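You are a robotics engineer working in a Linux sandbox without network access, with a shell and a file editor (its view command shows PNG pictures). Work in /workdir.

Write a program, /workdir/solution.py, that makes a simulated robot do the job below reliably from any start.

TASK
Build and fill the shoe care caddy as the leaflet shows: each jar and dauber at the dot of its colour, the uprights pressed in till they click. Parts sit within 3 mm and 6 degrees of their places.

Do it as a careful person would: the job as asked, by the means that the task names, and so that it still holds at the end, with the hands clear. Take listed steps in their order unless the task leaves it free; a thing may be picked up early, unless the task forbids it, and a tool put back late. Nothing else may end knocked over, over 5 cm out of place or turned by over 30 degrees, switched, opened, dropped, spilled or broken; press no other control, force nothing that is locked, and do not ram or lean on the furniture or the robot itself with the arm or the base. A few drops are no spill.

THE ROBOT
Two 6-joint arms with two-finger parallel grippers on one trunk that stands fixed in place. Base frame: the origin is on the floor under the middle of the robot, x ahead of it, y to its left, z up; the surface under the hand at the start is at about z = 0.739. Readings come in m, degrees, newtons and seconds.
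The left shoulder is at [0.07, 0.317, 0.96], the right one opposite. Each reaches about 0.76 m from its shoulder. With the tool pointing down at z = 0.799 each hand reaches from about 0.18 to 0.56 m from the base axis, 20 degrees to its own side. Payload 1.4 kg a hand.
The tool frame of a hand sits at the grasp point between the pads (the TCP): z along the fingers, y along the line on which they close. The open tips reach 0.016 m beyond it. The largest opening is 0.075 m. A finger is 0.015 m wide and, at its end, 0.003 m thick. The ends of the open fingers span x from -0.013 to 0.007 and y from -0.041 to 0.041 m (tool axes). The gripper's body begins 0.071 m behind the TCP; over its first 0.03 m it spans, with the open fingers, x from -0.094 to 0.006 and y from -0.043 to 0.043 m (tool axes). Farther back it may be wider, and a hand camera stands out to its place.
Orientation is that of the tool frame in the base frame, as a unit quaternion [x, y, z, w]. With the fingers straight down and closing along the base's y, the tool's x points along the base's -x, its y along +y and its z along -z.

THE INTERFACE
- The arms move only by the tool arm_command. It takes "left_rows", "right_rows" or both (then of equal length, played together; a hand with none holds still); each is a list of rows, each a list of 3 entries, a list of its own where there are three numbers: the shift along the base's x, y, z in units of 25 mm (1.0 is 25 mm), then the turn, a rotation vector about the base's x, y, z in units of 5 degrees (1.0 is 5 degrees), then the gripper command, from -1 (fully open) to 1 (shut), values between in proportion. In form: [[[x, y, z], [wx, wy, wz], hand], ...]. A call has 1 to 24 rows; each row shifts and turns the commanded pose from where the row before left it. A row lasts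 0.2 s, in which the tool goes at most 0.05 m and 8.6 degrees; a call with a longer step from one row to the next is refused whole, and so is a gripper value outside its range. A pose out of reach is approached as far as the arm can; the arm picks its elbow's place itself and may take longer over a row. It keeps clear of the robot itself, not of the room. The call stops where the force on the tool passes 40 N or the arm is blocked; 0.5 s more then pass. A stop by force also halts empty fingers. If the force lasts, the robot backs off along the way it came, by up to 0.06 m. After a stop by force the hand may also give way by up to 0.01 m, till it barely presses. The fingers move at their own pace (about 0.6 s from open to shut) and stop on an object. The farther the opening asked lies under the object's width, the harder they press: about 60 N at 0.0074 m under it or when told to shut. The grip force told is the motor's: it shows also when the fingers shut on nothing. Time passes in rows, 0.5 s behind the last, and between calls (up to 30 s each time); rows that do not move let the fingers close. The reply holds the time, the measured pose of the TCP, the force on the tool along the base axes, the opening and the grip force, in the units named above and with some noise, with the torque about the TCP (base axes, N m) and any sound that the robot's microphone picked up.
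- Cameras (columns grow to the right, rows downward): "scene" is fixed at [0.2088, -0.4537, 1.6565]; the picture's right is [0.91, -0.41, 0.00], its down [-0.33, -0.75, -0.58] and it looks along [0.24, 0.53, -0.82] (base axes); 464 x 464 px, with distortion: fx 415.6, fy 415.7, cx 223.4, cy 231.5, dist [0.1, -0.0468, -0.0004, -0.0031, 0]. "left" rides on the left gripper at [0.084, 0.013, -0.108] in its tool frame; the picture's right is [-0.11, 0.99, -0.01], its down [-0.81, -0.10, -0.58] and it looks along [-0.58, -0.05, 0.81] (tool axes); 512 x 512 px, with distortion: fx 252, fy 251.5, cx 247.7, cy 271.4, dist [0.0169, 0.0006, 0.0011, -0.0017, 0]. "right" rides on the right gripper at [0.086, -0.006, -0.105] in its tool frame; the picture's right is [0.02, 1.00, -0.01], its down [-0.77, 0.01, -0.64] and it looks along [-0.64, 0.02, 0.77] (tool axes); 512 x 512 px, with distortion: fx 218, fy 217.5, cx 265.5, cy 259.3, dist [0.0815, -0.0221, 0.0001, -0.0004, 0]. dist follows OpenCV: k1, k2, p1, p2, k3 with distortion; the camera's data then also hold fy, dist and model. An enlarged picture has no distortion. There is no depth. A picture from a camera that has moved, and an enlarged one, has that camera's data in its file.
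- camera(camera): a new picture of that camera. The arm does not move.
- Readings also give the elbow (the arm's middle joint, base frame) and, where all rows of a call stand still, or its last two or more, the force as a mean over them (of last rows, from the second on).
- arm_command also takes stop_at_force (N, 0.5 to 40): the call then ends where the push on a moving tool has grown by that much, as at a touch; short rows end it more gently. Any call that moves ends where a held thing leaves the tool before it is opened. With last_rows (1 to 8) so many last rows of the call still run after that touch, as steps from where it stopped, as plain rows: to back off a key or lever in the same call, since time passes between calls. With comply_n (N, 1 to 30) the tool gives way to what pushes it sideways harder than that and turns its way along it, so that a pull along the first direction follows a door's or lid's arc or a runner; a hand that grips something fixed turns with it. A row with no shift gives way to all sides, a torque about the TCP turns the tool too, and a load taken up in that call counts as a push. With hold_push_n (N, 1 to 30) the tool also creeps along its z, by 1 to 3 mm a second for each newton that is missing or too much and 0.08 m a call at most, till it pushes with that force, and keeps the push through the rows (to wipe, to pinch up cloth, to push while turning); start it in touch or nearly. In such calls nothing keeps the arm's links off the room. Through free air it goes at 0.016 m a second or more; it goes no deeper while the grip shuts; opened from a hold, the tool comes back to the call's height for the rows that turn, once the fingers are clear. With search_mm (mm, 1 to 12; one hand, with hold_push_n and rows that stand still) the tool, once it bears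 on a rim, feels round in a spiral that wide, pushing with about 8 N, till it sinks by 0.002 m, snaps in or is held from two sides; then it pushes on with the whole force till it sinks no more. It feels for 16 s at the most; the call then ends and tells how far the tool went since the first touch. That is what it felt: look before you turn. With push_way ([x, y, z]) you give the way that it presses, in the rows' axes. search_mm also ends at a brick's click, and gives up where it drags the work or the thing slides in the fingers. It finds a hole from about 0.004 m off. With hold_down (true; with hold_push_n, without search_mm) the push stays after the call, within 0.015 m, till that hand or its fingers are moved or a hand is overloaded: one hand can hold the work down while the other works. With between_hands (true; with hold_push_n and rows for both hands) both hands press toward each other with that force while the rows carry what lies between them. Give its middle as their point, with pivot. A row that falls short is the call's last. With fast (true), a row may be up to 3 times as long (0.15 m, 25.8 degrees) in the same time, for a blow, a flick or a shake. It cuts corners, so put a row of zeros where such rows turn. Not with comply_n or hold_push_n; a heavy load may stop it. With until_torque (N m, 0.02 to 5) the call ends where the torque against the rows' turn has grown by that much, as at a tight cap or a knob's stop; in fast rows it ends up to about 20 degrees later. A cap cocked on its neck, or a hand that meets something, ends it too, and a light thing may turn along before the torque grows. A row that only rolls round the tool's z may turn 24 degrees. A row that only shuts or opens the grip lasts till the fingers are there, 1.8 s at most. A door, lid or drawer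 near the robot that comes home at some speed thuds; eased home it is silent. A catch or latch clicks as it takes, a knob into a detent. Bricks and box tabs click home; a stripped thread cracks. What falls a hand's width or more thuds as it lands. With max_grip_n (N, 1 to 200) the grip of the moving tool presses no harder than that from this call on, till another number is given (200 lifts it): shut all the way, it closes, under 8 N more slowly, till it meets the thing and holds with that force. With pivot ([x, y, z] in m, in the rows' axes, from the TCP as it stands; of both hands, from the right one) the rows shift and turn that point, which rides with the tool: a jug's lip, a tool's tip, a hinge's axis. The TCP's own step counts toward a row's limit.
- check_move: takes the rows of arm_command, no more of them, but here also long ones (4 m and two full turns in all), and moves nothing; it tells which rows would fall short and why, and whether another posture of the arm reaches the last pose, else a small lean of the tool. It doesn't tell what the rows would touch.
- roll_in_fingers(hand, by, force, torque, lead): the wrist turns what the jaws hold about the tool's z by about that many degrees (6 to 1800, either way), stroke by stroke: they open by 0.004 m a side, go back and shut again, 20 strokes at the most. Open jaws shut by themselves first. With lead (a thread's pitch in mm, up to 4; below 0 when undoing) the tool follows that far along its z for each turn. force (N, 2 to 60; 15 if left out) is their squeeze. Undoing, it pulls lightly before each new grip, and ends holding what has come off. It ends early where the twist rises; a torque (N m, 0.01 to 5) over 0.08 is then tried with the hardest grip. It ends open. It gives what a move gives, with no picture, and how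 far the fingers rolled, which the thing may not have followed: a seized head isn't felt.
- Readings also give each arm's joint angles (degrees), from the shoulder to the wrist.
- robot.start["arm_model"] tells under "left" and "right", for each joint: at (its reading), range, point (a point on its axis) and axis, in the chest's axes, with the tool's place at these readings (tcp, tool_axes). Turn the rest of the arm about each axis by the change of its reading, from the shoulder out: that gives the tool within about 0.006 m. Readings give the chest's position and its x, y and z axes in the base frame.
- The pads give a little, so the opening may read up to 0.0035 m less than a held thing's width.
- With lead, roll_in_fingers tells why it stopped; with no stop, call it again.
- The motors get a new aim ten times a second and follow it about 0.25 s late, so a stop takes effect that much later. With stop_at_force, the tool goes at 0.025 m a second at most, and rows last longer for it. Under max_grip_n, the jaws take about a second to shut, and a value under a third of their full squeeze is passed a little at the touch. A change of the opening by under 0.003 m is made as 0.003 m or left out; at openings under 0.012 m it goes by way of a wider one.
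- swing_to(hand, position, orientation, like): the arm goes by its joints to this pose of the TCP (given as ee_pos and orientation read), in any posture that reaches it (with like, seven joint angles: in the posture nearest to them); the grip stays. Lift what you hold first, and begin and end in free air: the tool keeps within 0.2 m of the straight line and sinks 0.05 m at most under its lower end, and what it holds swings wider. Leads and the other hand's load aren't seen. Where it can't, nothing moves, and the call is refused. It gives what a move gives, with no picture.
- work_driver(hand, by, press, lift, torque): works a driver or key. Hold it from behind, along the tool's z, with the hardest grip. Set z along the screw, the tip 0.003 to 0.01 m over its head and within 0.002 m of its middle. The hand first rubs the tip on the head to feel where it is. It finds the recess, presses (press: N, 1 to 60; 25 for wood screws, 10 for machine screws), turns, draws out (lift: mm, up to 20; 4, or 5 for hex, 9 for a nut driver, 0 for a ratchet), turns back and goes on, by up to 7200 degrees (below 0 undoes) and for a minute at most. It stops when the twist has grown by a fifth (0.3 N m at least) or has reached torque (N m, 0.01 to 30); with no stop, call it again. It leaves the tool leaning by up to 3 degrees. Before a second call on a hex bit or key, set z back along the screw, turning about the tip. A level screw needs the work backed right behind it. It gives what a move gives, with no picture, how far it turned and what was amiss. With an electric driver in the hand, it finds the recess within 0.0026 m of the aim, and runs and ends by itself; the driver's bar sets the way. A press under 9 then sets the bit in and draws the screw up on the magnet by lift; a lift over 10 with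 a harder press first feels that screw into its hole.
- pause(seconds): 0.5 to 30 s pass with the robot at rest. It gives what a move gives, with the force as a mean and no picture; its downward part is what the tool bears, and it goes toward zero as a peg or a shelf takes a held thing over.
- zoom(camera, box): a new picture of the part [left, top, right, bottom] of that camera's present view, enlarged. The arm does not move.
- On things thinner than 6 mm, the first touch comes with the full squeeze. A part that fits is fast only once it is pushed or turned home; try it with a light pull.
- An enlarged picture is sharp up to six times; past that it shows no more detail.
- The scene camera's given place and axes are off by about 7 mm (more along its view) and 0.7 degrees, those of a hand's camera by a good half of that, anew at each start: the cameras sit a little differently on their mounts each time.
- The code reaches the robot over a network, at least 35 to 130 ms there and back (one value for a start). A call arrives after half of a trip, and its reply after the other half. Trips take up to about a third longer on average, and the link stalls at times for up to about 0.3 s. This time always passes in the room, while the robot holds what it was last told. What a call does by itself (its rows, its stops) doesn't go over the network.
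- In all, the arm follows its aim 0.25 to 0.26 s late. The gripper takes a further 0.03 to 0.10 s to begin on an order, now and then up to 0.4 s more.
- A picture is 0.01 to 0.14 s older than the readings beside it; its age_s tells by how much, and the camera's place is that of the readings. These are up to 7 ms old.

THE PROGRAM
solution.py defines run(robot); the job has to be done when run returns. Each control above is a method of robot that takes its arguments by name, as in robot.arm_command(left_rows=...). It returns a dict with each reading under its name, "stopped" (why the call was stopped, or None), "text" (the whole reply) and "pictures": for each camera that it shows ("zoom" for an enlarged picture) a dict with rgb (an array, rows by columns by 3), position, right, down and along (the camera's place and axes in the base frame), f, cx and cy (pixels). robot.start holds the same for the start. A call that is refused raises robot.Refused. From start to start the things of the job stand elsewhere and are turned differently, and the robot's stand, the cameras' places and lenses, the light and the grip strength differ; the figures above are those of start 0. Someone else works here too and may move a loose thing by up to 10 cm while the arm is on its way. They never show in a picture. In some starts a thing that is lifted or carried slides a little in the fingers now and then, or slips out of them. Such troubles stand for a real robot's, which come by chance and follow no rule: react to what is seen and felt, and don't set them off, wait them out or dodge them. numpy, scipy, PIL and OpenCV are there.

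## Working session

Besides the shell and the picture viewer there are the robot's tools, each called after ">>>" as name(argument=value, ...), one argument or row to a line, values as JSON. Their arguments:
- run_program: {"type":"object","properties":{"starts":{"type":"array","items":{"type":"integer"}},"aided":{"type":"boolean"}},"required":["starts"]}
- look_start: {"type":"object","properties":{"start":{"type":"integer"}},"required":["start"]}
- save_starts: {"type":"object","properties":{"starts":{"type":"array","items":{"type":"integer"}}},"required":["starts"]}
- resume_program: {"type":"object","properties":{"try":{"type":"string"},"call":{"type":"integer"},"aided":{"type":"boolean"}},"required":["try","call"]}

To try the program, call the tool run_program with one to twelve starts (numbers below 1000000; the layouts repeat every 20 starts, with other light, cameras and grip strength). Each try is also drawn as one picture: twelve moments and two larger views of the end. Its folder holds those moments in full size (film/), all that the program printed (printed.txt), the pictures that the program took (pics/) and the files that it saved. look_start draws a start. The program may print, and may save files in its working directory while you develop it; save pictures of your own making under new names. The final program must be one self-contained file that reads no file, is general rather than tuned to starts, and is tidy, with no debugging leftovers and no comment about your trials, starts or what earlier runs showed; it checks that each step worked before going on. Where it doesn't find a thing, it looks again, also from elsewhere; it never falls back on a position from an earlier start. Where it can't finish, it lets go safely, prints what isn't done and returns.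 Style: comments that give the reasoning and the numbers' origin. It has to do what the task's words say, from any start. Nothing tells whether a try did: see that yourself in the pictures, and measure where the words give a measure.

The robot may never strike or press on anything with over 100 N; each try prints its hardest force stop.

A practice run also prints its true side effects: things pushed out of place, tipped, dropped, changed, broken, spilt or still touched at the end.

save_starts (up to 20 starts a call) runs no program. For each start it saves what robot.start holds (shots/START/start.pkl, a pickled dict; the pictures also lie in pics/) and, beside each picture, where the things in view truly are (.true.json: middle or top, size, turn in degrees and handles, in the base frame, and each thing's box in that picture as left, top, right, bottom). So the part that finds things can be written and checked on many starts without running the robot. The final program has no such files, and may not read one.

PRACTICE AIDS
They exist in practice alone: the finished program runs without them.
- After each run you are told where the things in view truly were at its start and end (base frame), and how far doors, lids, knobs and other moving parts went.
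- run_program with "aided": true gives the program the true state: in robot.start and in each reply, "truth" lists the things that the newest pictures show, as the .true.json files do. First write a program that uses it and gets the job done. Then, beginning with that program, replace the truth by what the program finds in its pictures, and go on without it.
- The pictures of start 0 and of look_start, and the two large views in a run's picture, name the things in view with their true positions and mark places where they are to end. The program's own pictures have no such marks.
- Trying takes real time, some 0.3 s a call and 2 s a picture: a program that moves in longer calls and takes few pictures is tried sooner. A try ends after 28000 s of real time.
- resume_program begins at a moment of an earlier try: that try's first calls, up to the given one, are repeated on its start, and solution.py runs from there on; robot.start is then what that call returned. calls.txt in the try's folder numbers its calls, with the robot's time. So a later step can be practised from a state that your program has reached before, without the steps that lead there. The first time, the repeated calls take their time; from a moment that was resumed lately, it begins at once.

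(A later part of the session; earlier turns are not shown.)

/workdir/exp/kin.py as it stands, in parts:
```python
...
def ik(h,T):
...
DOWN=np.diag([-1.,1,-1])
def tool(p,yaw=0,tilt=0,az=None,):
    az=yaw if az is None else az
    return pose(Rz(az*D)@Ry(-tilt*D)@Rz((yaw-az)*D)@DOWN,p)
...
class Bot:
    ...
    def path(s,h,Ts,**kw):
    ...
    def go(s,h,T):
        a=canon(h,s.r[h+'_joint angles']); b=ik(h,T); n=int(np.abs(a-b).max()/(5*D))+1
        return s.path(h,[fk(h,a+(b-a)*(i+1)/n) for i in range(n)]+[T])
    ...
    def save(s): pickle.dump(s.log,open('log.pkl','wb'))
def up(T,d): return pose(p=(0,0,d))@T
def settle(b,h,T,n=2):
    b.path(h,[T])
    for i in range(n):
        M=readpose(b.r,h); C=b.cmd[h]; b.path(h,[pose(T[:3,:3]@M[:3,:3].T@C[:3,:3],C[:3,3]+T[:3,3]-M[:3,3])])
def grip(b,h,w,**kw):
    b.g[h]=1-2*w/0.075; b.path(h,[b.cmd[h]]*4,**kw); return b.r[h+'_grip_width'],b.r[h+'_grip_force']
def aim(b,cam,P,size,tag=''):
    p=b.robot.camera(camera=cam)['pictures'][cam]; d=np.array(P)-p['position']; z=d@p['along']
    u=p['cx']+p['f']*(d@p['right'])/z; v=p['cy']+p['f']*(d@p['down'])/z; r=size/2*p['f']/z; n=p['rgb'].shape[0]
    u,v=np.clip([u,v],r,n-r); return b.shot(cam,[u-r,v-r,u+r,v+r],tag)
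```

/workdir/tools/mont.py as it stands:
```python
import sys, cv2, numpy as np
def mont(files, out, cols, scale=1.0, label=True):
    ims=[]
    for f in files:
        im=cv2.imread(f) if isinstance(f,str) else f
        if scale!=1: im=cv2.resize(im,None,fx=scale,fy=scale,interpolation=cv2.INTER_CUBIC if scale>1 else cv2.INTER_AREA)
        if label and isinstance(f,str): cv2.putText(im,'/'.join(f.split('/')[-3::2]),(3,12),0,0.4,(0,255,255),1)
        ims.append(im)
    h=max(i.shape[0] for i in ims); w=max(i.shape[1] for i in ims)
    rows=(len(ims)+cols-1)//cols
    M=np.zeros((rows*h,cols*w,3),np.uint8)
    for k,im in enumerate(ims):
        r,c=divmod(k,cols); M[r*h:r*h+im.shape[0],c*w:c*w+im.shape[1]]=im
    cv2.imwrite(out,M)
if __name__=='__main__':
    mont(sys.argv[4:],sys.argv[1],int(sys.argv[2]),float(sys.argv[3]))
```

View /workdir/tmp/a.png

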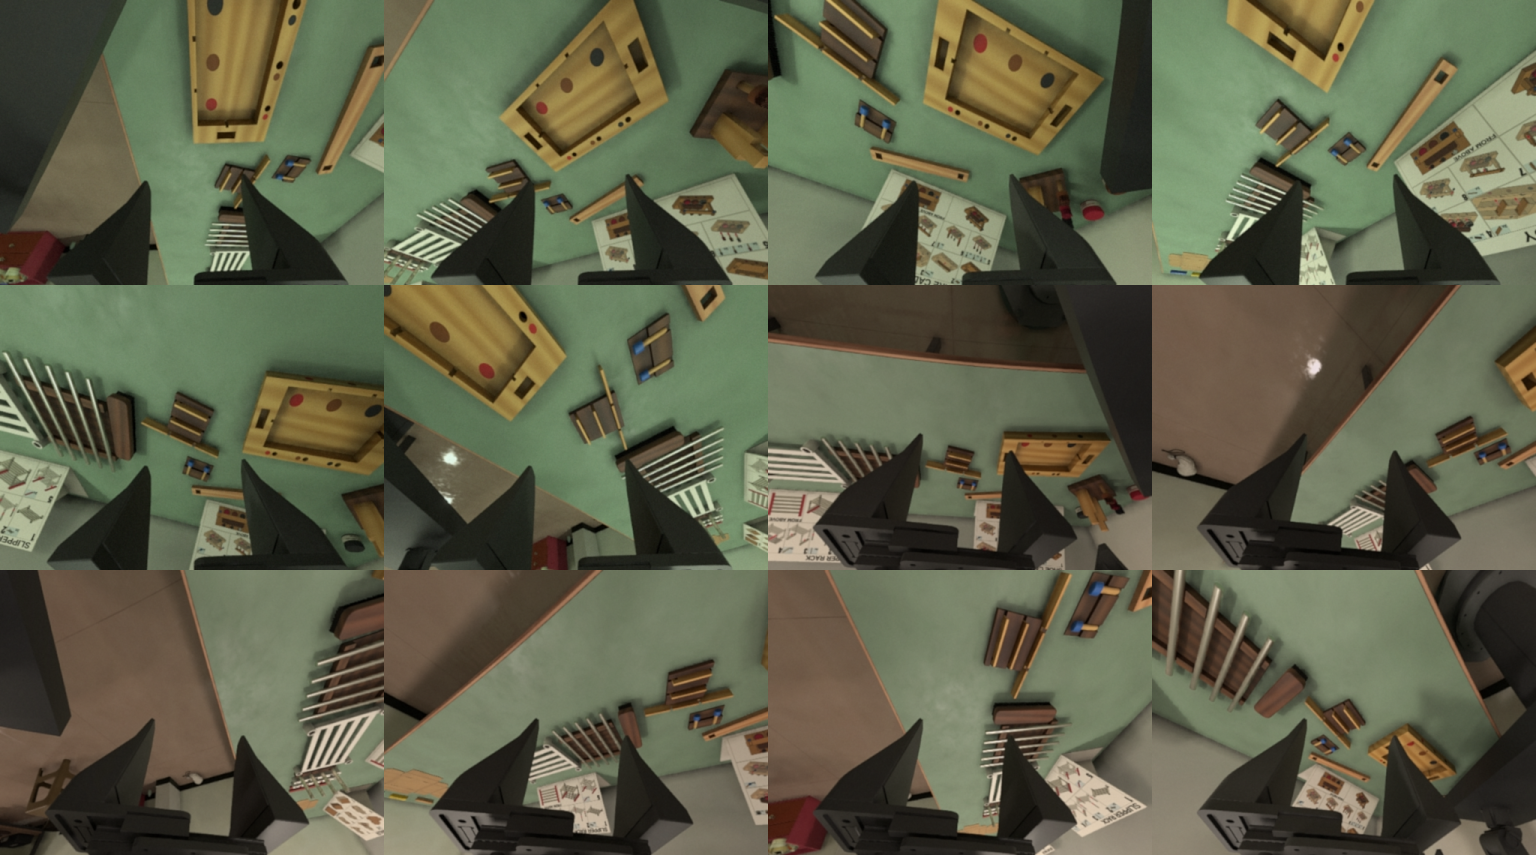

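```bash
cd /workdir; python3 - <<'EOF'
import pickle,sys,glob,cv2,json,numpy as np
sys.path.insert(0,'tools')
from mont import mont
L=pickle.load(open(glob.glob('runs/*_start17/log.pkl')[-1],'rb'))
seen={}
for f in glob.glob('runs/*/log.pkl'):
    for e in pickle.load(open(f,'rb')):
        for t in e['truth'] or []:
            if not any(k in t['name'] for k in('cream','upright','brush','bar')) and t['name'] not in('peg','long divider','short divider'): seen[f.split('/')[1][4:],t['name']]=(t['centre'],t['size'],t['yaw'])
for k in sorted(seen):
    if 'holder' in k[1] or 'cradle' in k[1] or k[0]=='start13': print(k,seen[k])
ims=[cv2.imread(f'runs/005_start13/pics/{n}_zoom.png') for n in('020','065','090','121')]+[e['pic']['rgb'][:,:,::-1].copy() for e in L if e['tag']=='fingers'][1:3]
mont(ims,'tmp/a.png',3,1)
EOF
```

```text
('start13', 'caddy box') ([0.326, -0.001, 0.834], [0.26, 0.151, 0.034], -92.0)
('start17', 'dauber holder') ([0.275, 0.527, 0.747], [0.157, 0.11, 0.024], -86.0)
('start17', 'divider holder') ([0.547, 0.051, 0.742], [0.088, 0.108, 0.014], -61.0)
```

View /workdir/tmp/a.png

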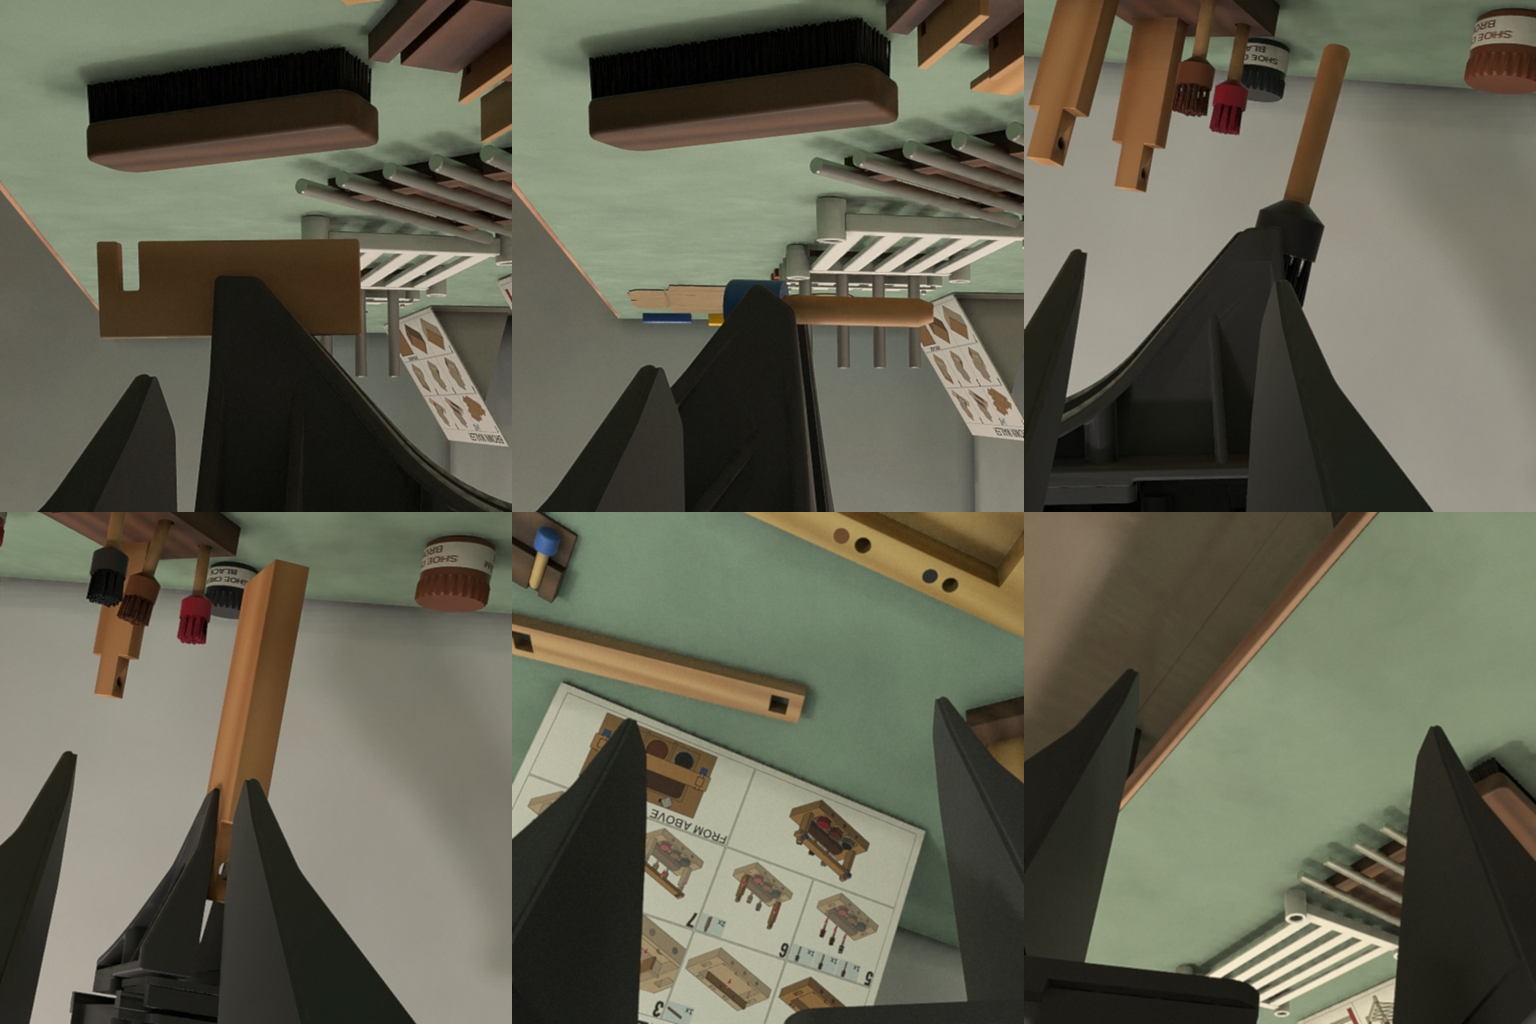

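```bash
cd /workdir; cp solution.py exp/survey_exp.py
cat > solution.py <<'EOF'
import sys; sys.path.insert(0,'/workdir/exp')
from kin import *
def run(robot):
    b=Bot(robot)
    try:
        b.go('right',tool((0.2,-0.55,1.0),-60,10))
        b.go('left',tool((0.36,0.25,1.0),-10,0))
        for p in [(0.38,0.25,1.12),(0.2,0.28,1.1)]: aim(b,'scene',p,0.36)
        b.go('left',tool((0.36,0.2,1.0),80,0)); aim(b,'scene',(0.37,0.22,1.12),0.36)
        grip(b,'left',0); aim(b,'scene',(0.37,0.22,1.12),0.36)
        h='right'; grip(b,h,0.05)
        T=tool((0.3,0.0,0.9),85,75); b.go(h,up(T,0.05)); settle(b,h,up(T,-0.02))
        for i in range(22):
            b.path(h,[up(b.cmd[h],-0.004)]*3); r=b.r; p=robot.camera(camera=h)['pictures'][h]
            print(b.cmd[h][2,3].round(4),r['right_ee_pos'],r['right_mean force'],p['position'],r['stopped'])
            if r['right_mean force'][2]>6 or r['stopped']: break
        aim(b,'scene',(0.3,-0.1,0.85),0.36)
        b.path(h,[up(T,0.1)])
        h='left'
        for rr in (0.69,0.70,0.71,0.715,0.72,0.725,0.73):
            T=tool((0.06+rr*np.cos(-.6),0.3+rr*np.sin(-.6),0.85),-.6/D,62)
            if rr==0.69: b.go('right',tool((0.2,-0.55,1.0),-60,10)); b.go(h,tool((0.5,0,0.98),-.6/D,40))
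            b.path(h,[T]); print(rr,np.hypot(*(np.array(b.r['left_ee_pos'][:2])-(.06,.3))).round(4),b.r['left_ee_pos'][2],b.r['left_joint angles'],b.r['left_wrist_force'],b.r['stopped'])
        print(b.r['text'][-500:])
    finally: b.save()
EOF
python3 -c "
from solution import *
print(ik('right',tool((0.3,0.0,0.9),85,75)),ik('right',tool((0.3,0.0,0.8),85,75)),ik('right',tool((0.2,-0.55,1.0),-60,10)),ik('left',tool((0.36,0.25,1.0),-10,0)),ik('left',tool((0.36,0.2,1.0),80,0)),ik('left',tool((0.5,0,0.98),-.6/D,40)))"
```

```text
[ 0.587985    0.15081022  1.04710759 -0.79295584  0.85405918 -0.31258981] [ 0.587985    0.67472094  1.05736004 -1.32711901  0.85405918 -0.31258981] [-1.05967843  0.06351081  0.09401677  1.23874914  0.00216723 -0.01229129] [-0.16633471  0.29773505 -0.16846006  1.44152133  0.          0.00819822] [-0.18216151  0.15722082  0.00534251  1.40823299  0.         -1.57842491] [-0.59816697  0.55754409 -0.35045913  0.66558049 -0.00117825  0.00140418]
```

>>> run_program(
  starts=[13],
  aided=true,
)

```text
start 13: the program ran to its end; ended at 69 s after 74 calls; force stops 0; side effects: none; picture: runs/009_start13/film.png
truly, at the start (base frame, m): caddy box middle [0.465, -0.01, 0.75], turned -142.0 degrees; long divider middle [0.541, -0.221, 0.751], turned -94.0 degrees; short divider middle [0.466, -0.216, 0.751], turned 176.0 degrees; short divider middle [0.504, -0.219, 0.751], turned 176.0 degrees; shine brush middle [0.389, -0.342, 0.754], turned -140.0 degrees; handle bar middle [0.685, 0.062, 0.741], turned 100.0 degrees; black cream jar middle [0.471, 0.414, 0.754], turned 107.0 degrees; black cream dauber middle [0.504, 0.19, 0.784], turned -98.0 degrees; brown cream jar middle [0.29, 0.316, 0.754], turned -19.0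 degrees; brown cream dauber middle [0.486, 0.238, 0.784], turned -97.0 degrees; red cream jar middle [0.647, 0.252, 0.754], turned -79.0 degrees; red cream dauber middle [0.467, 0.286, 0.784], turned -133.0 degrees; peg middle [0.637, -0.226, 0.745], turned -130.0 degrees; peg middle [0.604, -0.265, 0.745], turned -130.0 degrees; upright middle [0.527, 0.299, 0.808], turned 111.0 degrees; upright middle [0.557, 0.22, 0.808], turned 111.0 degrees
truly, at the end (base frame, m): caddy box middle [0.465, -0.01, 0.75], turned -142.0 degrees; long divider middle [0.541, -0.221, 0.751], turned -94.0 degrees; short divider middle [0.466, -0.216, 0.751], turned 176.0 degrees; short divider middle [0.504, -0.219, 0.751], turned 176.0 degrees; shine brush middle [0.389, -0.342, 0.754], turned -140.0 degrees; handle bar middle [0.685, 0.062, 0.741], turned 100.0 degrees; black cream jar middle [0.471, 0.414, 0.754], turned 107.0 degrees; black cream dauber middle [0.504, 0.19, 0.784], turned -98.0 degrees; brown cream jar middle [0.29, 0.316, 0.754], turned -19.0 degrees; brown cream dauber middle [0.486, 0.238, 0.784], turned -97.0 degrees; red cream jar middle [0.647, 0.252, 0.754], turned -79.0 degrees; red cream dauber middle [0.467, 0.286, 0.784], turned -133.0 degrees; peg middle [0.637, -0.226, 0.745], turned -130.0 degrees; peg middle [0.604, -0.265, 0.745], turned -130.0 degrees; upright middle [0.527, 0.299, 0.808], turned 111.0 degrees; upright middle [0.557, 0.22, 0.808], turned 111.0 degrees
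 [0.2992, -0.0002, 0.8571] [-0.02, -0.09, 1.06] [ 0.3002 -0.1257  0.8013] None
0.8512 [0.2995, -0.0004, 0.8526] [-0.26, -0.35, 1.66] [ 0.3005 -0.1258  0.7965] None
0.8472 [0.2996, -0.0002, 0.8487] [0.26, -0.27, 1.35] [ 0.3005 -0.1254  0.7931] None
0.8432 [0.2992, -0.0001, 0.8443] [-0.48, -0.51, 1.02] [ 0.3001 -0.1254  0.7884] None
0.8392 [0.2984, -0.0002, 0.8403] [0.36, -0.63, 2.01] [ 0.2998 -0.1254  0.7843] None
0.8352 [0.2978, -0.0005, 0.8363] [0.31, -0.68, 1.21] [ 0.2988 -0.1255  0.7805] None
0.8312 [0.2981, -0.0003, 0.8321] [-0.26, -0.43, 1.66] [ 0.299  -0.1257  0.7766] None
0.8272 [0.2976, -0.0008, 0.8263] [-0.25, -0.5, 1.5] [ 0.2984 -0.1263  0.7709] None
0.8232 [0.2969, -0.0009, 0.8234] [-0.62, -0.69, 1.64] [ 0.298  -0.1263  0.7679] None
0.8192 [0.2978, -0.0001, 0.8195] [-0.75, -0.8, 1.5] [ 0.2987 -0.1256  0.7643] None
0.8152 [0.2982, -0.0002, 0.8154] [-0.6, -0.68, 1.2] [ 0.2989 -0.1255  0.7598] None
0.8112 [0.2978, -0.0006, 0.8116] [-0.01, -0.58, 1.21] [ 0.2986 -0.126   0.7559] None
0.8072 [0.2975, -0.0005, 0.8071] [-0.66, -0.8, 1.59] [ 0.2983 -0.1261  0.7517] None
0.8032 [0.298, -0.0004, 0.8028] [-0.4, -0.63, 1.74] [ 0.2989 -0.1258  0.7474] None
0.7992 [0.298, -0.0005, 0.799] [-0.13, -0.02, 1.15] [ 0.299  -0.126   0.7434] None
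0.7952 [0.2982, -0.0004, 0.7967] [-1.08, -1.39, 4.16] [ 0.2988 -0.1256  0.7409] None
0.7912 [0.2996, -0.0005, 0.7969] [-2.14, -3.48, 9.2] [ 0.2991 -0.1254  0.7406] None
0.69 0.6886 0.851 [34.3, 63.5, 0.0, 57.5, -2.9, 90.2, -0.1] [-5.0, 4.0, 1.1] None
0.7 0.7003 0.8529 [34.4, 66.8, 0.0, 50.9, -0.1, 90.2, 0.0] [-5.7, 3.9, 0.8] None
0.71 0.7098 0.8531 [34.5, 70.6, 0.0, 43.2, 3.8, 90.3, 0.0] [-7.2, 3.3, 0.7] None
0.715 0.7148 0.8539 [34.4, 72.8, 0.0, 38.6, 6.1, 90.2, 0.0] [-4.5, 4.3, 0.2] None
0.72 0.7202 0.8545 [34.4, 76.0, 0.0, 32.1, 9.4, 90.2, -0.1] [-3.5, 2.7, 0.7] None
0.725 0.7246 0.8542 [34.3, 80.0, 0.0, 24.0, 13.6, 90.1, -0.5] [-1.3, 1.8, 0.6] None
0.73 0.7264 0.8537 [34.3, 83.0, 0.0, 18.1, 16.6, 90.1, -0.5] [-0.2, 1.1, 1.1] None
t by 0.004 m and 0.0 degrees)
right_ee_pos: [0.2029, -0.5496, 0.9995]
right_orientation: [0.496, 0.864, -0.043, 0.077]
right_wrist_force: [-0.2, 0.1, 0.6]
right_moment: [0.0, -0.05, 0.0]
right_grip_width: 0.0499
right_grip_force: 0.1
right_joint angles: [-60.2, 3.7, 0.0, 95.5, 70.6, 89.8, -0.6]
right_elbow: [0.078, -0.332, 1.2229]
left joints allow a turn about the tool's z of: [30.0, -30.0]
chest position: [-0.0001, 0.0001, 0.9601]
chest axes: [[1.0, 0.0, 0.0], [0.0, 1.0, 0.0], [0.0, 0.0, 1.0]]
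```

```bash
cd /workdir && ls -la . exp tools runs && cat exp/kin.py
```

```text
.:
total 48
drwxr-xr-x 10 agent agent 4096 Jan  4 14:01 .
drwxr-xr-x 22 root  root  4096 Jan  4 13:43 ..
drwxr-xr-x  3 agent agent 4096 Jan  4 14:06 exp
drwxr-xr-x  2 agent agent 4096 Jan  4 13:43 pics
drwxr-xr-x 11 agent agent 4096 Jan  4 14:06 runs
drwxr-xr-x 22 agent agent 4096 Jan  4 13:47 shots
-rw-r--r--  1 agent agent 1411 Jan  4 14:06 solution.py
drwxr-xr-x  2 agent agent 4096 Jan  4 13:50 src
drwxr-xr-x  3 agent agent 4096 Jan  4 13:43 start0
drwxr-xr-x  2 agent agent 4096 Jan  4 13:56 tmp
drwxr-xr-x  2 agent agent 4096 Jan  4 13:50 tools

exp:
total 48
drwxr-xr-x  3 agent agent 4096 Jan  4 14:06 .
drwxr-xr-x 10 agent agent 4096 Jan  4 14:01 ..
drwxr-xr-x  2 agent agent 4096 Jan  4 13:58 __pycache__
-rw-r--r--  1 agent agent 1365 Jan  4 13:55 cal1.py
-rw-r--r--  1 agent agent 1501 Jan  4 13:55 cal2.py
-rw-r--r--  1 agent agent 1747 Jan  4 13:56 cal3.py
-rw-r--r--  1 agent agent 2101 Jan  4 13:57 cal4.py
-rw-r--r--  1 agent agent 3797 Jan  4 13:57 kin.py
-rw-r--r--  1 agent agent 2036 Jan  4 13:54 meas.py
-rw-r--r--  1 agent agent 1844 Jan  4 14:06 survey_exp.py
-rw-r--r--  1 agent agent 5931 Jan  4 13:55 vis.py

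runs:
total 44
drwxr-xr-x 11 agent agent 4096 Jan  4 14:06 .
drwxr-xr-x 10 agent agent 4096 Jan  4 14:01 ..
drwxr-xr-x  4 agent agent 4096 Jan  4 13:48 002_start0
drwxr-xr-x  4 agent agent 4096 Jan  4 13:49 003_start6
drwxr-xr-x  4 agent agent 4096 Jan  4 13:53 004_start13
drwxr-xr-x  4 agent agent 4096 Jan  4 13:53 004_start4
drwxr-xr-x  4 agent agent 4096 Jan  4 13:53 004_start5
drwxr-xr-x  4 agent agent 4096 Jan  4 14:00 005_start13
drwxr-xr-x  4 agent agent 4096 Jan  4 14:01 006_start13
drwxr-xr-x  4 agent agent 4096 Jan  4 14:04 008_start17
drwxr-xr-x  4 agent agent 4096 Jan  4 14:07 009_start13

tools:
total 24
drwxr-xr-x  2 agent agent 4096 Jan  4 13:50 .
drwxr-xr-x 10 agent agent 4096 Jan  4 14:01 ..
-rw-r--r--  1 agent agent 1193 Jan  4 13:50 am.py
-rw-r--r--  1 agent agent  791 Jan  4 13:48 mont.py
-rw-r--r--  1 agent agent  537 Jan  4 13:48 ov.py
-rw-r--r--  1 agent agent  915 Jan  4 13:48 tr.py
import numpy as np, pickle
from scipy.spatial.transform import Rotation as Rot
def rv(v): return Rot.from_rotvec(v).as_matrix()
def Rx(a): return rv([a,0,0])
def Ry(a): return rv([0,a,0])
def Rz(a): return rv([0,0,a])
def pose(R=np.eye(3),p=(0,0,0)):
    T=np.eye(4);T[:3,:3]=R;T[:3,3]=p;return T
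def inv(T): return pose(T[:3,:3].T,-T[:3,:3].T@T[:3,3])
def app(T,P): return np.asarray(P)@T[:3,:3].T+T[:3,3]
def logR(R): return Rot.from_matrix(R).as_rotvec()
SIDE={'left':1,'right':-1}
TOOL0=np.array([[0,0,1.],[0,1,0],[-1,0,0]])
D=np.pi/180
LO=np.array([-148,-88,-88,-88,-88,-118])*D; HI=np.array([148,118,85,88,88,118])*D
def canon(h,r):
    s=SIDE[h]; return np.array([-s*r[0],r[1],r[3]-90,r[4],s*(r[5]-90),-s*r[6]])*D
def frames(h,q):
    F=[pose(Rz(q[0]),(0.06,0.3*SIDE[h],0.96))]
    for R,p in ((Ry(q[1]),(0.02,0,0)),(Ry(q[2]),(0,0,0.264)),(Ry(q[3]),(0.245,0,0.06)),(Rz(q[4]),(0.074,0,0)),(Rx(q[5]),(0.0353,0,0)),(TOOL0,(0.131,0,-0.044))):
        F.append(F[-1]@pose(R,p))
    return F
def fk(h,q): return frames(h,q)[-1]
def ik(h,T):
    R=T[:3,:3]; W=T[:3,3]-0.044*R[:,0]-0.1663*R[:,2]-(0.06,0.3*SIDE[h],0.96)
    q1=np.arctan2(W[1],W[0]); M=Rz(-q1)@R@TOOL0.T
    q5=np.arcsin(M[1,0]); ph=np.arctan2(-M[2,0],M[0,0]); q6=np.arctan2(-M[1,2],M[1,1])
    r=np.hypot(W[0],W[1])-0.02-0.074*np.cos(ph); z=W[2]+0.074*np.sin(ph)
    a,b=0.264,np.hypot(0.245,0.06); c=(r*r+z*z-a*a-b*b)/(2*a*b)
    if abs(c)>1: return None
    e=np.arccos(c); q2=np.arctan2(r,z)-np.arctan2(b*np.sin(e),a+b*c); q3=e-np.arctan2(0.245,0.06)
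    q=np.array([q1,q2,q3,ph-q2-q3,q5,q6])
    return q if np.all(q>LO+2*D) and np.all(q<HI-2*D) else None
DOWN=np.diag([-1.,1,-1])
def tool(p,yaw=0,tilt=0,az=None,):
    az=yaw if az is None else az
    return pose(Rz(az*D)@Ry(-tilt*D)@Rz((yaw-az)*D)@DOWN,p)
def readpose(r,h): return pose(Rot.from_quat(r[h+'_orientation']).as_matrix(),r[h+'_ee_pos'])
class Bot:
    def __init__(s,robot):
        s.robot=robot; s.r=robot.start; s.cmd={h:readpose(s.r,h) for h in SIDE}; s.g={h:-1 for h in SIDE}; s.log=[]
    def path(s,h,Ts,**kw):
        rows=[];C=s.cmd[h]
        for T in Ts:
            dp=T[:3,3]-C[:3,3]; dr=logR(T[:3,:3]@C[:3,:3].T)
            n=int(max(np.linalg.norm(dp)/0.04,np.linalg.norm(dr)/(8*D)))+1
            rows+=[[list(dp/n/0.025),list(dr/n/(5*D)),s.g[h]]]*n; C=T
        s.cmd[h]=C
        for i in range(0,len(rows),24):
            s.r=s.robot.arm_command(**{h+'_rows':rows[i:i+24]},**kw)
            if s.r['stopped']:
                print('STOP',s.r['stopped']); s.cmd[h]=readpose(s.r,h); break
        return s.r
    def go(s,h,T):
        a=canon(h,s.r[h+'_joint angles']); b=ik(h,T); n=int(np.abs(a-b).max()/(5*D))+1
        return s.path(h,[fk(h,a+(b-a)*(i+1)/n) for i in range(n)]+[T])
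    def shot(s,h,box=None,tag=''):
        r=s.robot.camera(camera=h) if box is None else s.robot.zoom(camera=h,box=[int(b) for b in box])
        p=r['pictures'][h if box is None else 'zoom']
        s.log.append(dict(h=h,tag=tag,pic=p,box=box,r={k:v for k,v in s.r.items() if k not in('pictures','text','truth')},truth=r.get('truth')))
        return r
    def save(s): pickle.dump(s.log,open('log.pkl','wb'))
def up(T,d): return pose(p=(0,0,d))@T
def settle(b,h,T,n=2):
    b.path(h,[T])
    for i in range(n):
        M=readpose(b.r,h); C=b.cmd[h]; b.path(h,[pose(T[:3,:3]@M[:3,:3].T@C[:3,:3],C[:3,3]+T[:3,3]-M[:3,3])])
def grip(b,h,w,**kw):
    b.g[h]=1-2*w/0.075; b.path(h,[b.cmd[h]]*4,**kw); return b.r[h+'_grip_width'],b.r[h+'_grip_force']
def aim(b,cam,P,size,tag=''):
    p=b.robot.camera(camera=cam)['pictures'][cam]; d=np.array(P)-p['position']; z=d@p['along']
    u=p['cx']+p['f']*(d@p['right'])/z; v=p['cy']+p['f']*(d@p['down'])/z; r=size/2*p['f']/z; n=p['rgb'].shape[0]
    u,v=np.clip([u,v],r,n-r); return b.shot(cam,[u-r,v-r,u+r,v+r],tag)
```

```bash
cd /workdir && cat exp/vis.py && cat exp/survey_exp.py && cat tools/tr.py tools/mont.py
```

```text
from kin import *
import cv2
def blocks(add,cut=()):
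    """boxes (x0,x1,y0,y1,z0,z1) -> solids, crease segments"""
    B=np.sort(np.array(list(add)+list(cut),float).reshape(-1,3,2),axis=2)
    G=[np.unique(B[:,a].round(6)) for a in range(3)]
    mid=np.meshgrid(*[(g[1:]+g[:-1])/2 for g in G],indexing='ij')
    occ=np.zeros(mid[0].shape,bool)
    for i,b in enumerate(B):
        occ[np.all([(mid[a]>b[a,0])&(mid[a]<b[a,1]) for a in range(3)],axis=0)]=i<len(add)
    segs=[]
    for a in range(3):
        o=np.pad(np.moveaxis(occ,a,0),1).astype(int); u,v=[k for k in range(3) if k!=a]
        crease=(o[:,1:,1:]+o[:,:-1,:-1]-o[:,1:,:-1]-o[:,:-1,1:])!=0
        d=np.diff(crease.astype(int),axis=0).transpose(1,2,0)
        for (j,k,i0),(_,_,i1) in zip(np.argwhere(d>0),np.argwhere(d<0)):
            s=np.zeros((2,3)); s[:,a]=G[a][[i0,i1]]; s[:,u]=G[u][j]; s[:,v]=G[v][k]; segs.append(s)
    sol=[];left=occ.copy()
    while left.any():
        lo=np.argwhere(left)[0]; hi=lo+1
        for a in (2,0,1):
            for end,step in ((hi,1),(lo,-1)):
                while True:
                    end[a]+=step
                    if not(0<=end[a]<=occ.shape[a]) or not occ[tuple(map(slice,lo,hi))].all(): end[a]-=step; break
        left[tuple(map(slice,lo,hi))]=False
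        sol.append([[G[a][lo[a]] for a in range(3)],[G[a][hi[a]] for a in range(3)]])
    return np.array(sol),np.array(segs)
def hidden(P,eye,sol,eps=0.1):
    d=eye-P; d[np.abs(d)<1e-9]=1e-9
    a=(sol[None,:,0]+eps-P[:,None])/d[:,None]; b=(sol[None,:,1]-eps-P[:,None])/d[:,None]
    t0=np.minimum(a,b).max(2); t1=np.maximum(a,b).min(2)
    return ((t1>np.maximum(t0,0))&(t0<1)).any(1)
def samples(segs,circles,counts=None,step=3):
    if counts is None: counts=[max(1,int(np.linalg.norm(s[1]-s[0])/step)) for s in segs]
    P=[];T=[]
    for s,n in zip(segs,counts):
        P.append(s[0]+np.outer((np.arange(n)+.5)/n,s[1]-s[0])); T.append(np.tile((s[1]-s[0])/np.linalg.norm(s[1]-s[0]),(n,1)))
    a=np.arange(16)*np.pi/8
    for c,ax,r in circles:
        u,v=np.eye(3)[[(ax+1)%3,(ax+2)%3]]
        P.append(c+r*(np.outer(np.cos(a),u)+np.outer(np.sin(a),v))); T.append(np.outer(-np.sin(a),u)+np.outer(np.cos(a),v))
    return np.vstack(P),np.vstack(T),counts
class View:
    def __init__(s,p):
        s.rgb=p['rgb']; s.im=cv2.GaussianBlur(p['rgb'].astype(np.float32),(0,0),0.7)
        s.f=np.array([p['f'],p.get('fy',p['f'])]); s.c=np.array([p['cx'],p['cy']]); s.k=np.array(p.get('dist',np.zeros(5)))
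        U,_,V=np.linalg.svd(np.array([p['right'],p['down'],p['along']]).T); s.T=pose(U@V,p['position'])
    def proj(s,C):
        z=np.maximum(C[...,2],1e-3); x=np.clip(C[...,0]/z,-1.5,1.5); y=np.clip(C[...,1]/z,-1.5,1.5); r=np.minimum(x*x+y*y,2.6); k=s.k
        g=1+k[0]*r+k[1]*r*r
        return np.stack([x*g+2*k[2]*x*y+k[3]*(r+2*x*x),y*g+k[2]*(r+2*y*y)+2*k[3]*x*y],-1)*s.f+s.c
    def peaks(s,uv,n,R,K=3):
        t=np.stack([-n[:,1],n[:,0]],1); k=np.arange(-R-2,R+3)
        prof=0
        for o in(-1.5,0,1.5):
            m=(uv[:,None]+k[None,:,None]*n[:,None]+o*t[:,None]).astype(np.float32)
            prof=prof+cv2.remap(s.im,m[...,0],m[...,1],cv2.INTER_LINEAR,borderMode=cv2.BORDER_REPLICATE)/3
        g=np.linalg.norm(prof[:,2:]-prof[:,:-2],axis=2)
        a,b,c=g[:,:-2],g[:,1:-1],g[:,2:]
        st=np.where((b>a)&(b>=c),b,0)/(np.linalg.norm(prof[:,2:-2],axis=2)+40)
        off=k[2:-2]+0.5*(a-c)/np.minimum(a-2*b+c,-1e-6)
        i=np.argsort(-st,axis=1)[:,:K]
        return np.take_along_axis(off,i,1),np.take_along_axis(st,i,1)
def measure(v,M,P,Tn,sol,R,mask=None):
    """M: model(mm)->camera"""
    eye=np.linalg.inv(M)[:3,3]
    C=app(M,P); uv=v.proj(C); d=v.proj(app(M,P+0.1*Tn))-uv; d/=np.linalg.norm(d,axis=1)[:,None]+1e-12; n=np.stack([d[:,1],-d[:,0]],1)
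    ok=(C[:,2]>0.02)&(uv>4).all(1)&(uv<v.rgb.shape[0]-5).all(1)
    ok[ok]&=~hidden(P[ok],eye,sol)
    if mask is not None: ok[ok]&=~mask[uv[ok,1].astype(int),uv[ok,0].astype(int)]
    i=np.where(ok)[0]
    off,st=v.peaks(uv[i],n[i],R)
    return i,n[i],(uv[i]*n[i]).sum(1)[:,None]+off,np.clip((st-0.02)/0.08,0,1)
def delta(x): return pose(rv(x[3:6]),x[:3])
def fit(v,M,P,Tn,sol,sched=(12,8,5,3,2,1,0.6),mask=None):
    for sg in sched:
        i,n,tg,st=measure(v,M,P,Tn,sol,int(2.5*sg)+1,mask)
        for it in range(4):
            f=lambda x:(v.proj(app(M@delta(x),P[i]))*n).sum(1)
            f0=f(np.zeros(6)); J=np.stack([(f(e*1e-4)-f0)/1e-4 for e in np.eye(6)],1)
            r=tg-f0[:,None]; w=st*np.exp(-r*r/2/sg**2); W=w.sum(1); r=(w*r).sum(1)/(W+1e-9); W=W/(W+0.3)
            M=M@delta(np.linalg.solve(J.T@(J*W[:,None])+np.diag([.01]*3+[300]*3)*sg*sg,J.T@(W*r)))
    return M,W.mean()*1.3,np.sqrt((W*r*r).sum()/W.sum())
def draw(v,M,P,Tn,sol,k=2,im=None):
    if im is None: im=cv2.resize(v.rgb[:,:,::-1],None,fx=k,fy=k,interpolation=cv2.INTER_CUBIC)
    ok=~hidden(P,np.linalg.inv(M)[:3,3],sol)
    for u in v.proj(app(M,P[ok])): cv2.circle(im,tuple((((u+.5)*k-.5)*16).astype(int)),10,(255,255,0),-1,cv2.LINE_AA,4)
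    return im
BOXP=dict(L=138.75,W=80.7,H=36,l=98.7,ya=55.1,yb=-71,fl=8,m0=113.2,m1=129.6,my=-8,mw=20.6,gl=103.8,gw=2.9,sx=33.9,sy=-76,hx=67.8,hy=68.2,hr=5.7,dx=16.1,dr=5.5,fy=-40.9,fr=11.8,fx=67.8)
def boxmodel(p):
    g=type('o',(),p)
    cut=[(-g.l,g.l,g.yb,g.ya,g.fl,g.H),(-g.gl,g.gl,g.my-g.gw,g.my+g.gw,g.fl,g.H)]
    for s in(-1,1): cut+=[(s*g.m0,s*g.m1,g.my-g.mw,g.my+g.mw,g.fl,g.H),(s*g.sx-g.gw,s*g.sx+g.gw,g.sy,g.yb,g.fl,g.H)]
    sol,segs=blocks([(-g.L,g.L,-g.W,g.W,0,g.H)],cut)
    cir=[]
    for s in(-1,0,1): cir+=[((s*g.hx,g.hy,g.H),2,g.hr),((s*g.hx+g.dx,g.hy,g.H),2,g.dr),((s*g.fx,g.fy,g.fl),2,g.fr)]
    return sol,segs,cir
def gripmask(v):
    m=(v.im.max(2)<70)&(v.im.max(2)-v.im.min(2)<14)
    m=cv2.morphologyEx(m.astype(np.uint8),cv2.MORPH_OPEN,np.ones((3,3))); n,l=cv2.connectedComponents(m)
    k=np.bincount(l[-60:,200:300].ravel())[1:].argmax()+1
    return cv2.dilate((l==k).astype(np.uint8),np.ones((9,9)))>0
import sys; sys.path.insert(0,'/workdir/exp')
from kin import *
SURVEY=[(35,3,-1,80,0,0),(12,-4,9,79,0,32),(18,2,-2,84,-10,95),(10,26,-33,84,0,10),(35,33,-38,85,-8,95),(20,33,-38,85,8,-55)]
def sp(h,*q):
    s=-SIDE[h]; return fk(h,np.array(q)*[s,1,1,1,s,s]*D)
def run(robot):
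    b=Bot(robot); tr=robot.start['truth']
    box=[t for t in tr if t['name']=='caddy box'][0]; c=np.array(box['centre'])
    park={h:sp(h,10,-12,13,77,0,0) for h in SIDE}
    try:
        for h in SIDE:
            b.path(h,[up(b.cmd[h],max(0,1.0-b.cmd[h][2,3]))])
        for h in SIDE: b.go(h,park[h])
        for h in SIDE:
            for k,p in enumerate(SURVEY):
                b.go(h,sp(h,*p)); b.shot(h,tag='survey')
                if k in(1,2): aim(b,h,app(readpose(b.r,h),(0,0,0)),0.125,'fingers')
                if k==3 and h=='left':
                    for t in tr:
                        if t['name'] in('upright','red cream jar','red cream dauber'): aim(b,h,t['centre'],max(t['size'])+.07,'part')
                if k==3 and h=='right':
                    for t in tr:
                        if t['name'] in('peg','shine brush','long divider'): aim(b,h,t['centre'],max(t['size'])+.05,'part')
            az=np.degrees(np.arctan2(c[1]-0.3*SIDE[h],c[0]-0.06))
            for dy,t0,d in [(0,0,.3),(-70,0,.36),(70,0,.33),(0,25,.42),(-35,20,.3),(35,20,.4)]:
                for t in range(0,60,5):
                    R=Rz(az*D)@Ry(-t*D)@Rz(dy*D)@Ry(-t0*D)@DOWN
                    T=pose(R,c-d*R@np.array([-0.2,0,0.98])-R@np.array([0.085,0,-0.107])); T[2,3]=max(T[2,3],.96); T[1,3]=min(T[1,3],.22)
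                    if ik(h,T) is not None: b.go(h,T); b.shot(h,tag='cal'); break
            if h=='left':
                b.go(h,sp(h,27,12,-15,48,-12,12)); b.shot(h,[106,30,406,330],tag='leaflet')
            b.go(h,park[h])
    finally: b.save()
import json, pickle, numpy as np
def truth(s):
    T=[]
    for c in ['scene','left','right']:
        for t in json.load(open(f'/workdir/shots/{s}/pics/000_{c}.true.json'))['things']:
            if not any(t['name']==u['name'] and t['centre']==u['centre'] for u in T): T.append(t)
    return T
if __name__=='__main__':
    names=['caddy box','long divider','short divider','shine brush','handle bar','peg','upright','jar','dauber']
    for n in names:
        print(n)
        for s in range(20):
            L=[t for t in truth(s) if t['name'].endswith(n)]
            if not L: print('  ',s,'-'); continue
            print('  ',s,' | '.join('%d,%d y%d'%(t['centre'][0]*1000,t['centre'][1]*1000,t['yaw']) if n not in('jar','dauber') else '%s %d,%d'%(t['name'][:2],t['centre'][0]*1000,t['centre'][1]*1000) for t in L), [int(round(x*1000)) for x in L[0]['size']], L[0]['foot_top_z'][0] if n=='caddy box' else '')
import sys, cv2, numpy as np
def mont(files, out, cols, scale=1.0, label=True):
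    ims=[]
    for f in files:
        im=cv2.imread(f) if isinstance(f,str) else f
        if scale!=1: im=cv2.resize(im,None,fx=scale,fy=scale,interpolation=cv2.INTER_CUBIC if scale>1 else cv2.INTER_AREA)
        if label and isinstance(f,str): cv2.putText(im,'/'.join(f.split('/')[-3::2]),(3,12),0,0.4,(0,255,255),1)
        ims.append(im)
    h=max(i.shape[0] for i in ims); w=max(i.shape[1] for i in ims)
    rows=(len(ims)+cols-1)//cols
    M=np.zeros((rows*h,cols*w,3),np.uint8)
    for k,im in enumerate(ims):
        r,c=divmod(k,cols); M[r*h:r*h+im.shape[0],c*w:c*w+im.shape[1]]=im
    cv2.imwrite(out,M)
if __name__=='__main__':
    mont(sys.argv[4:],sys.argv[1],int(sys.argv[2]),float(sys.argv[3]))
```

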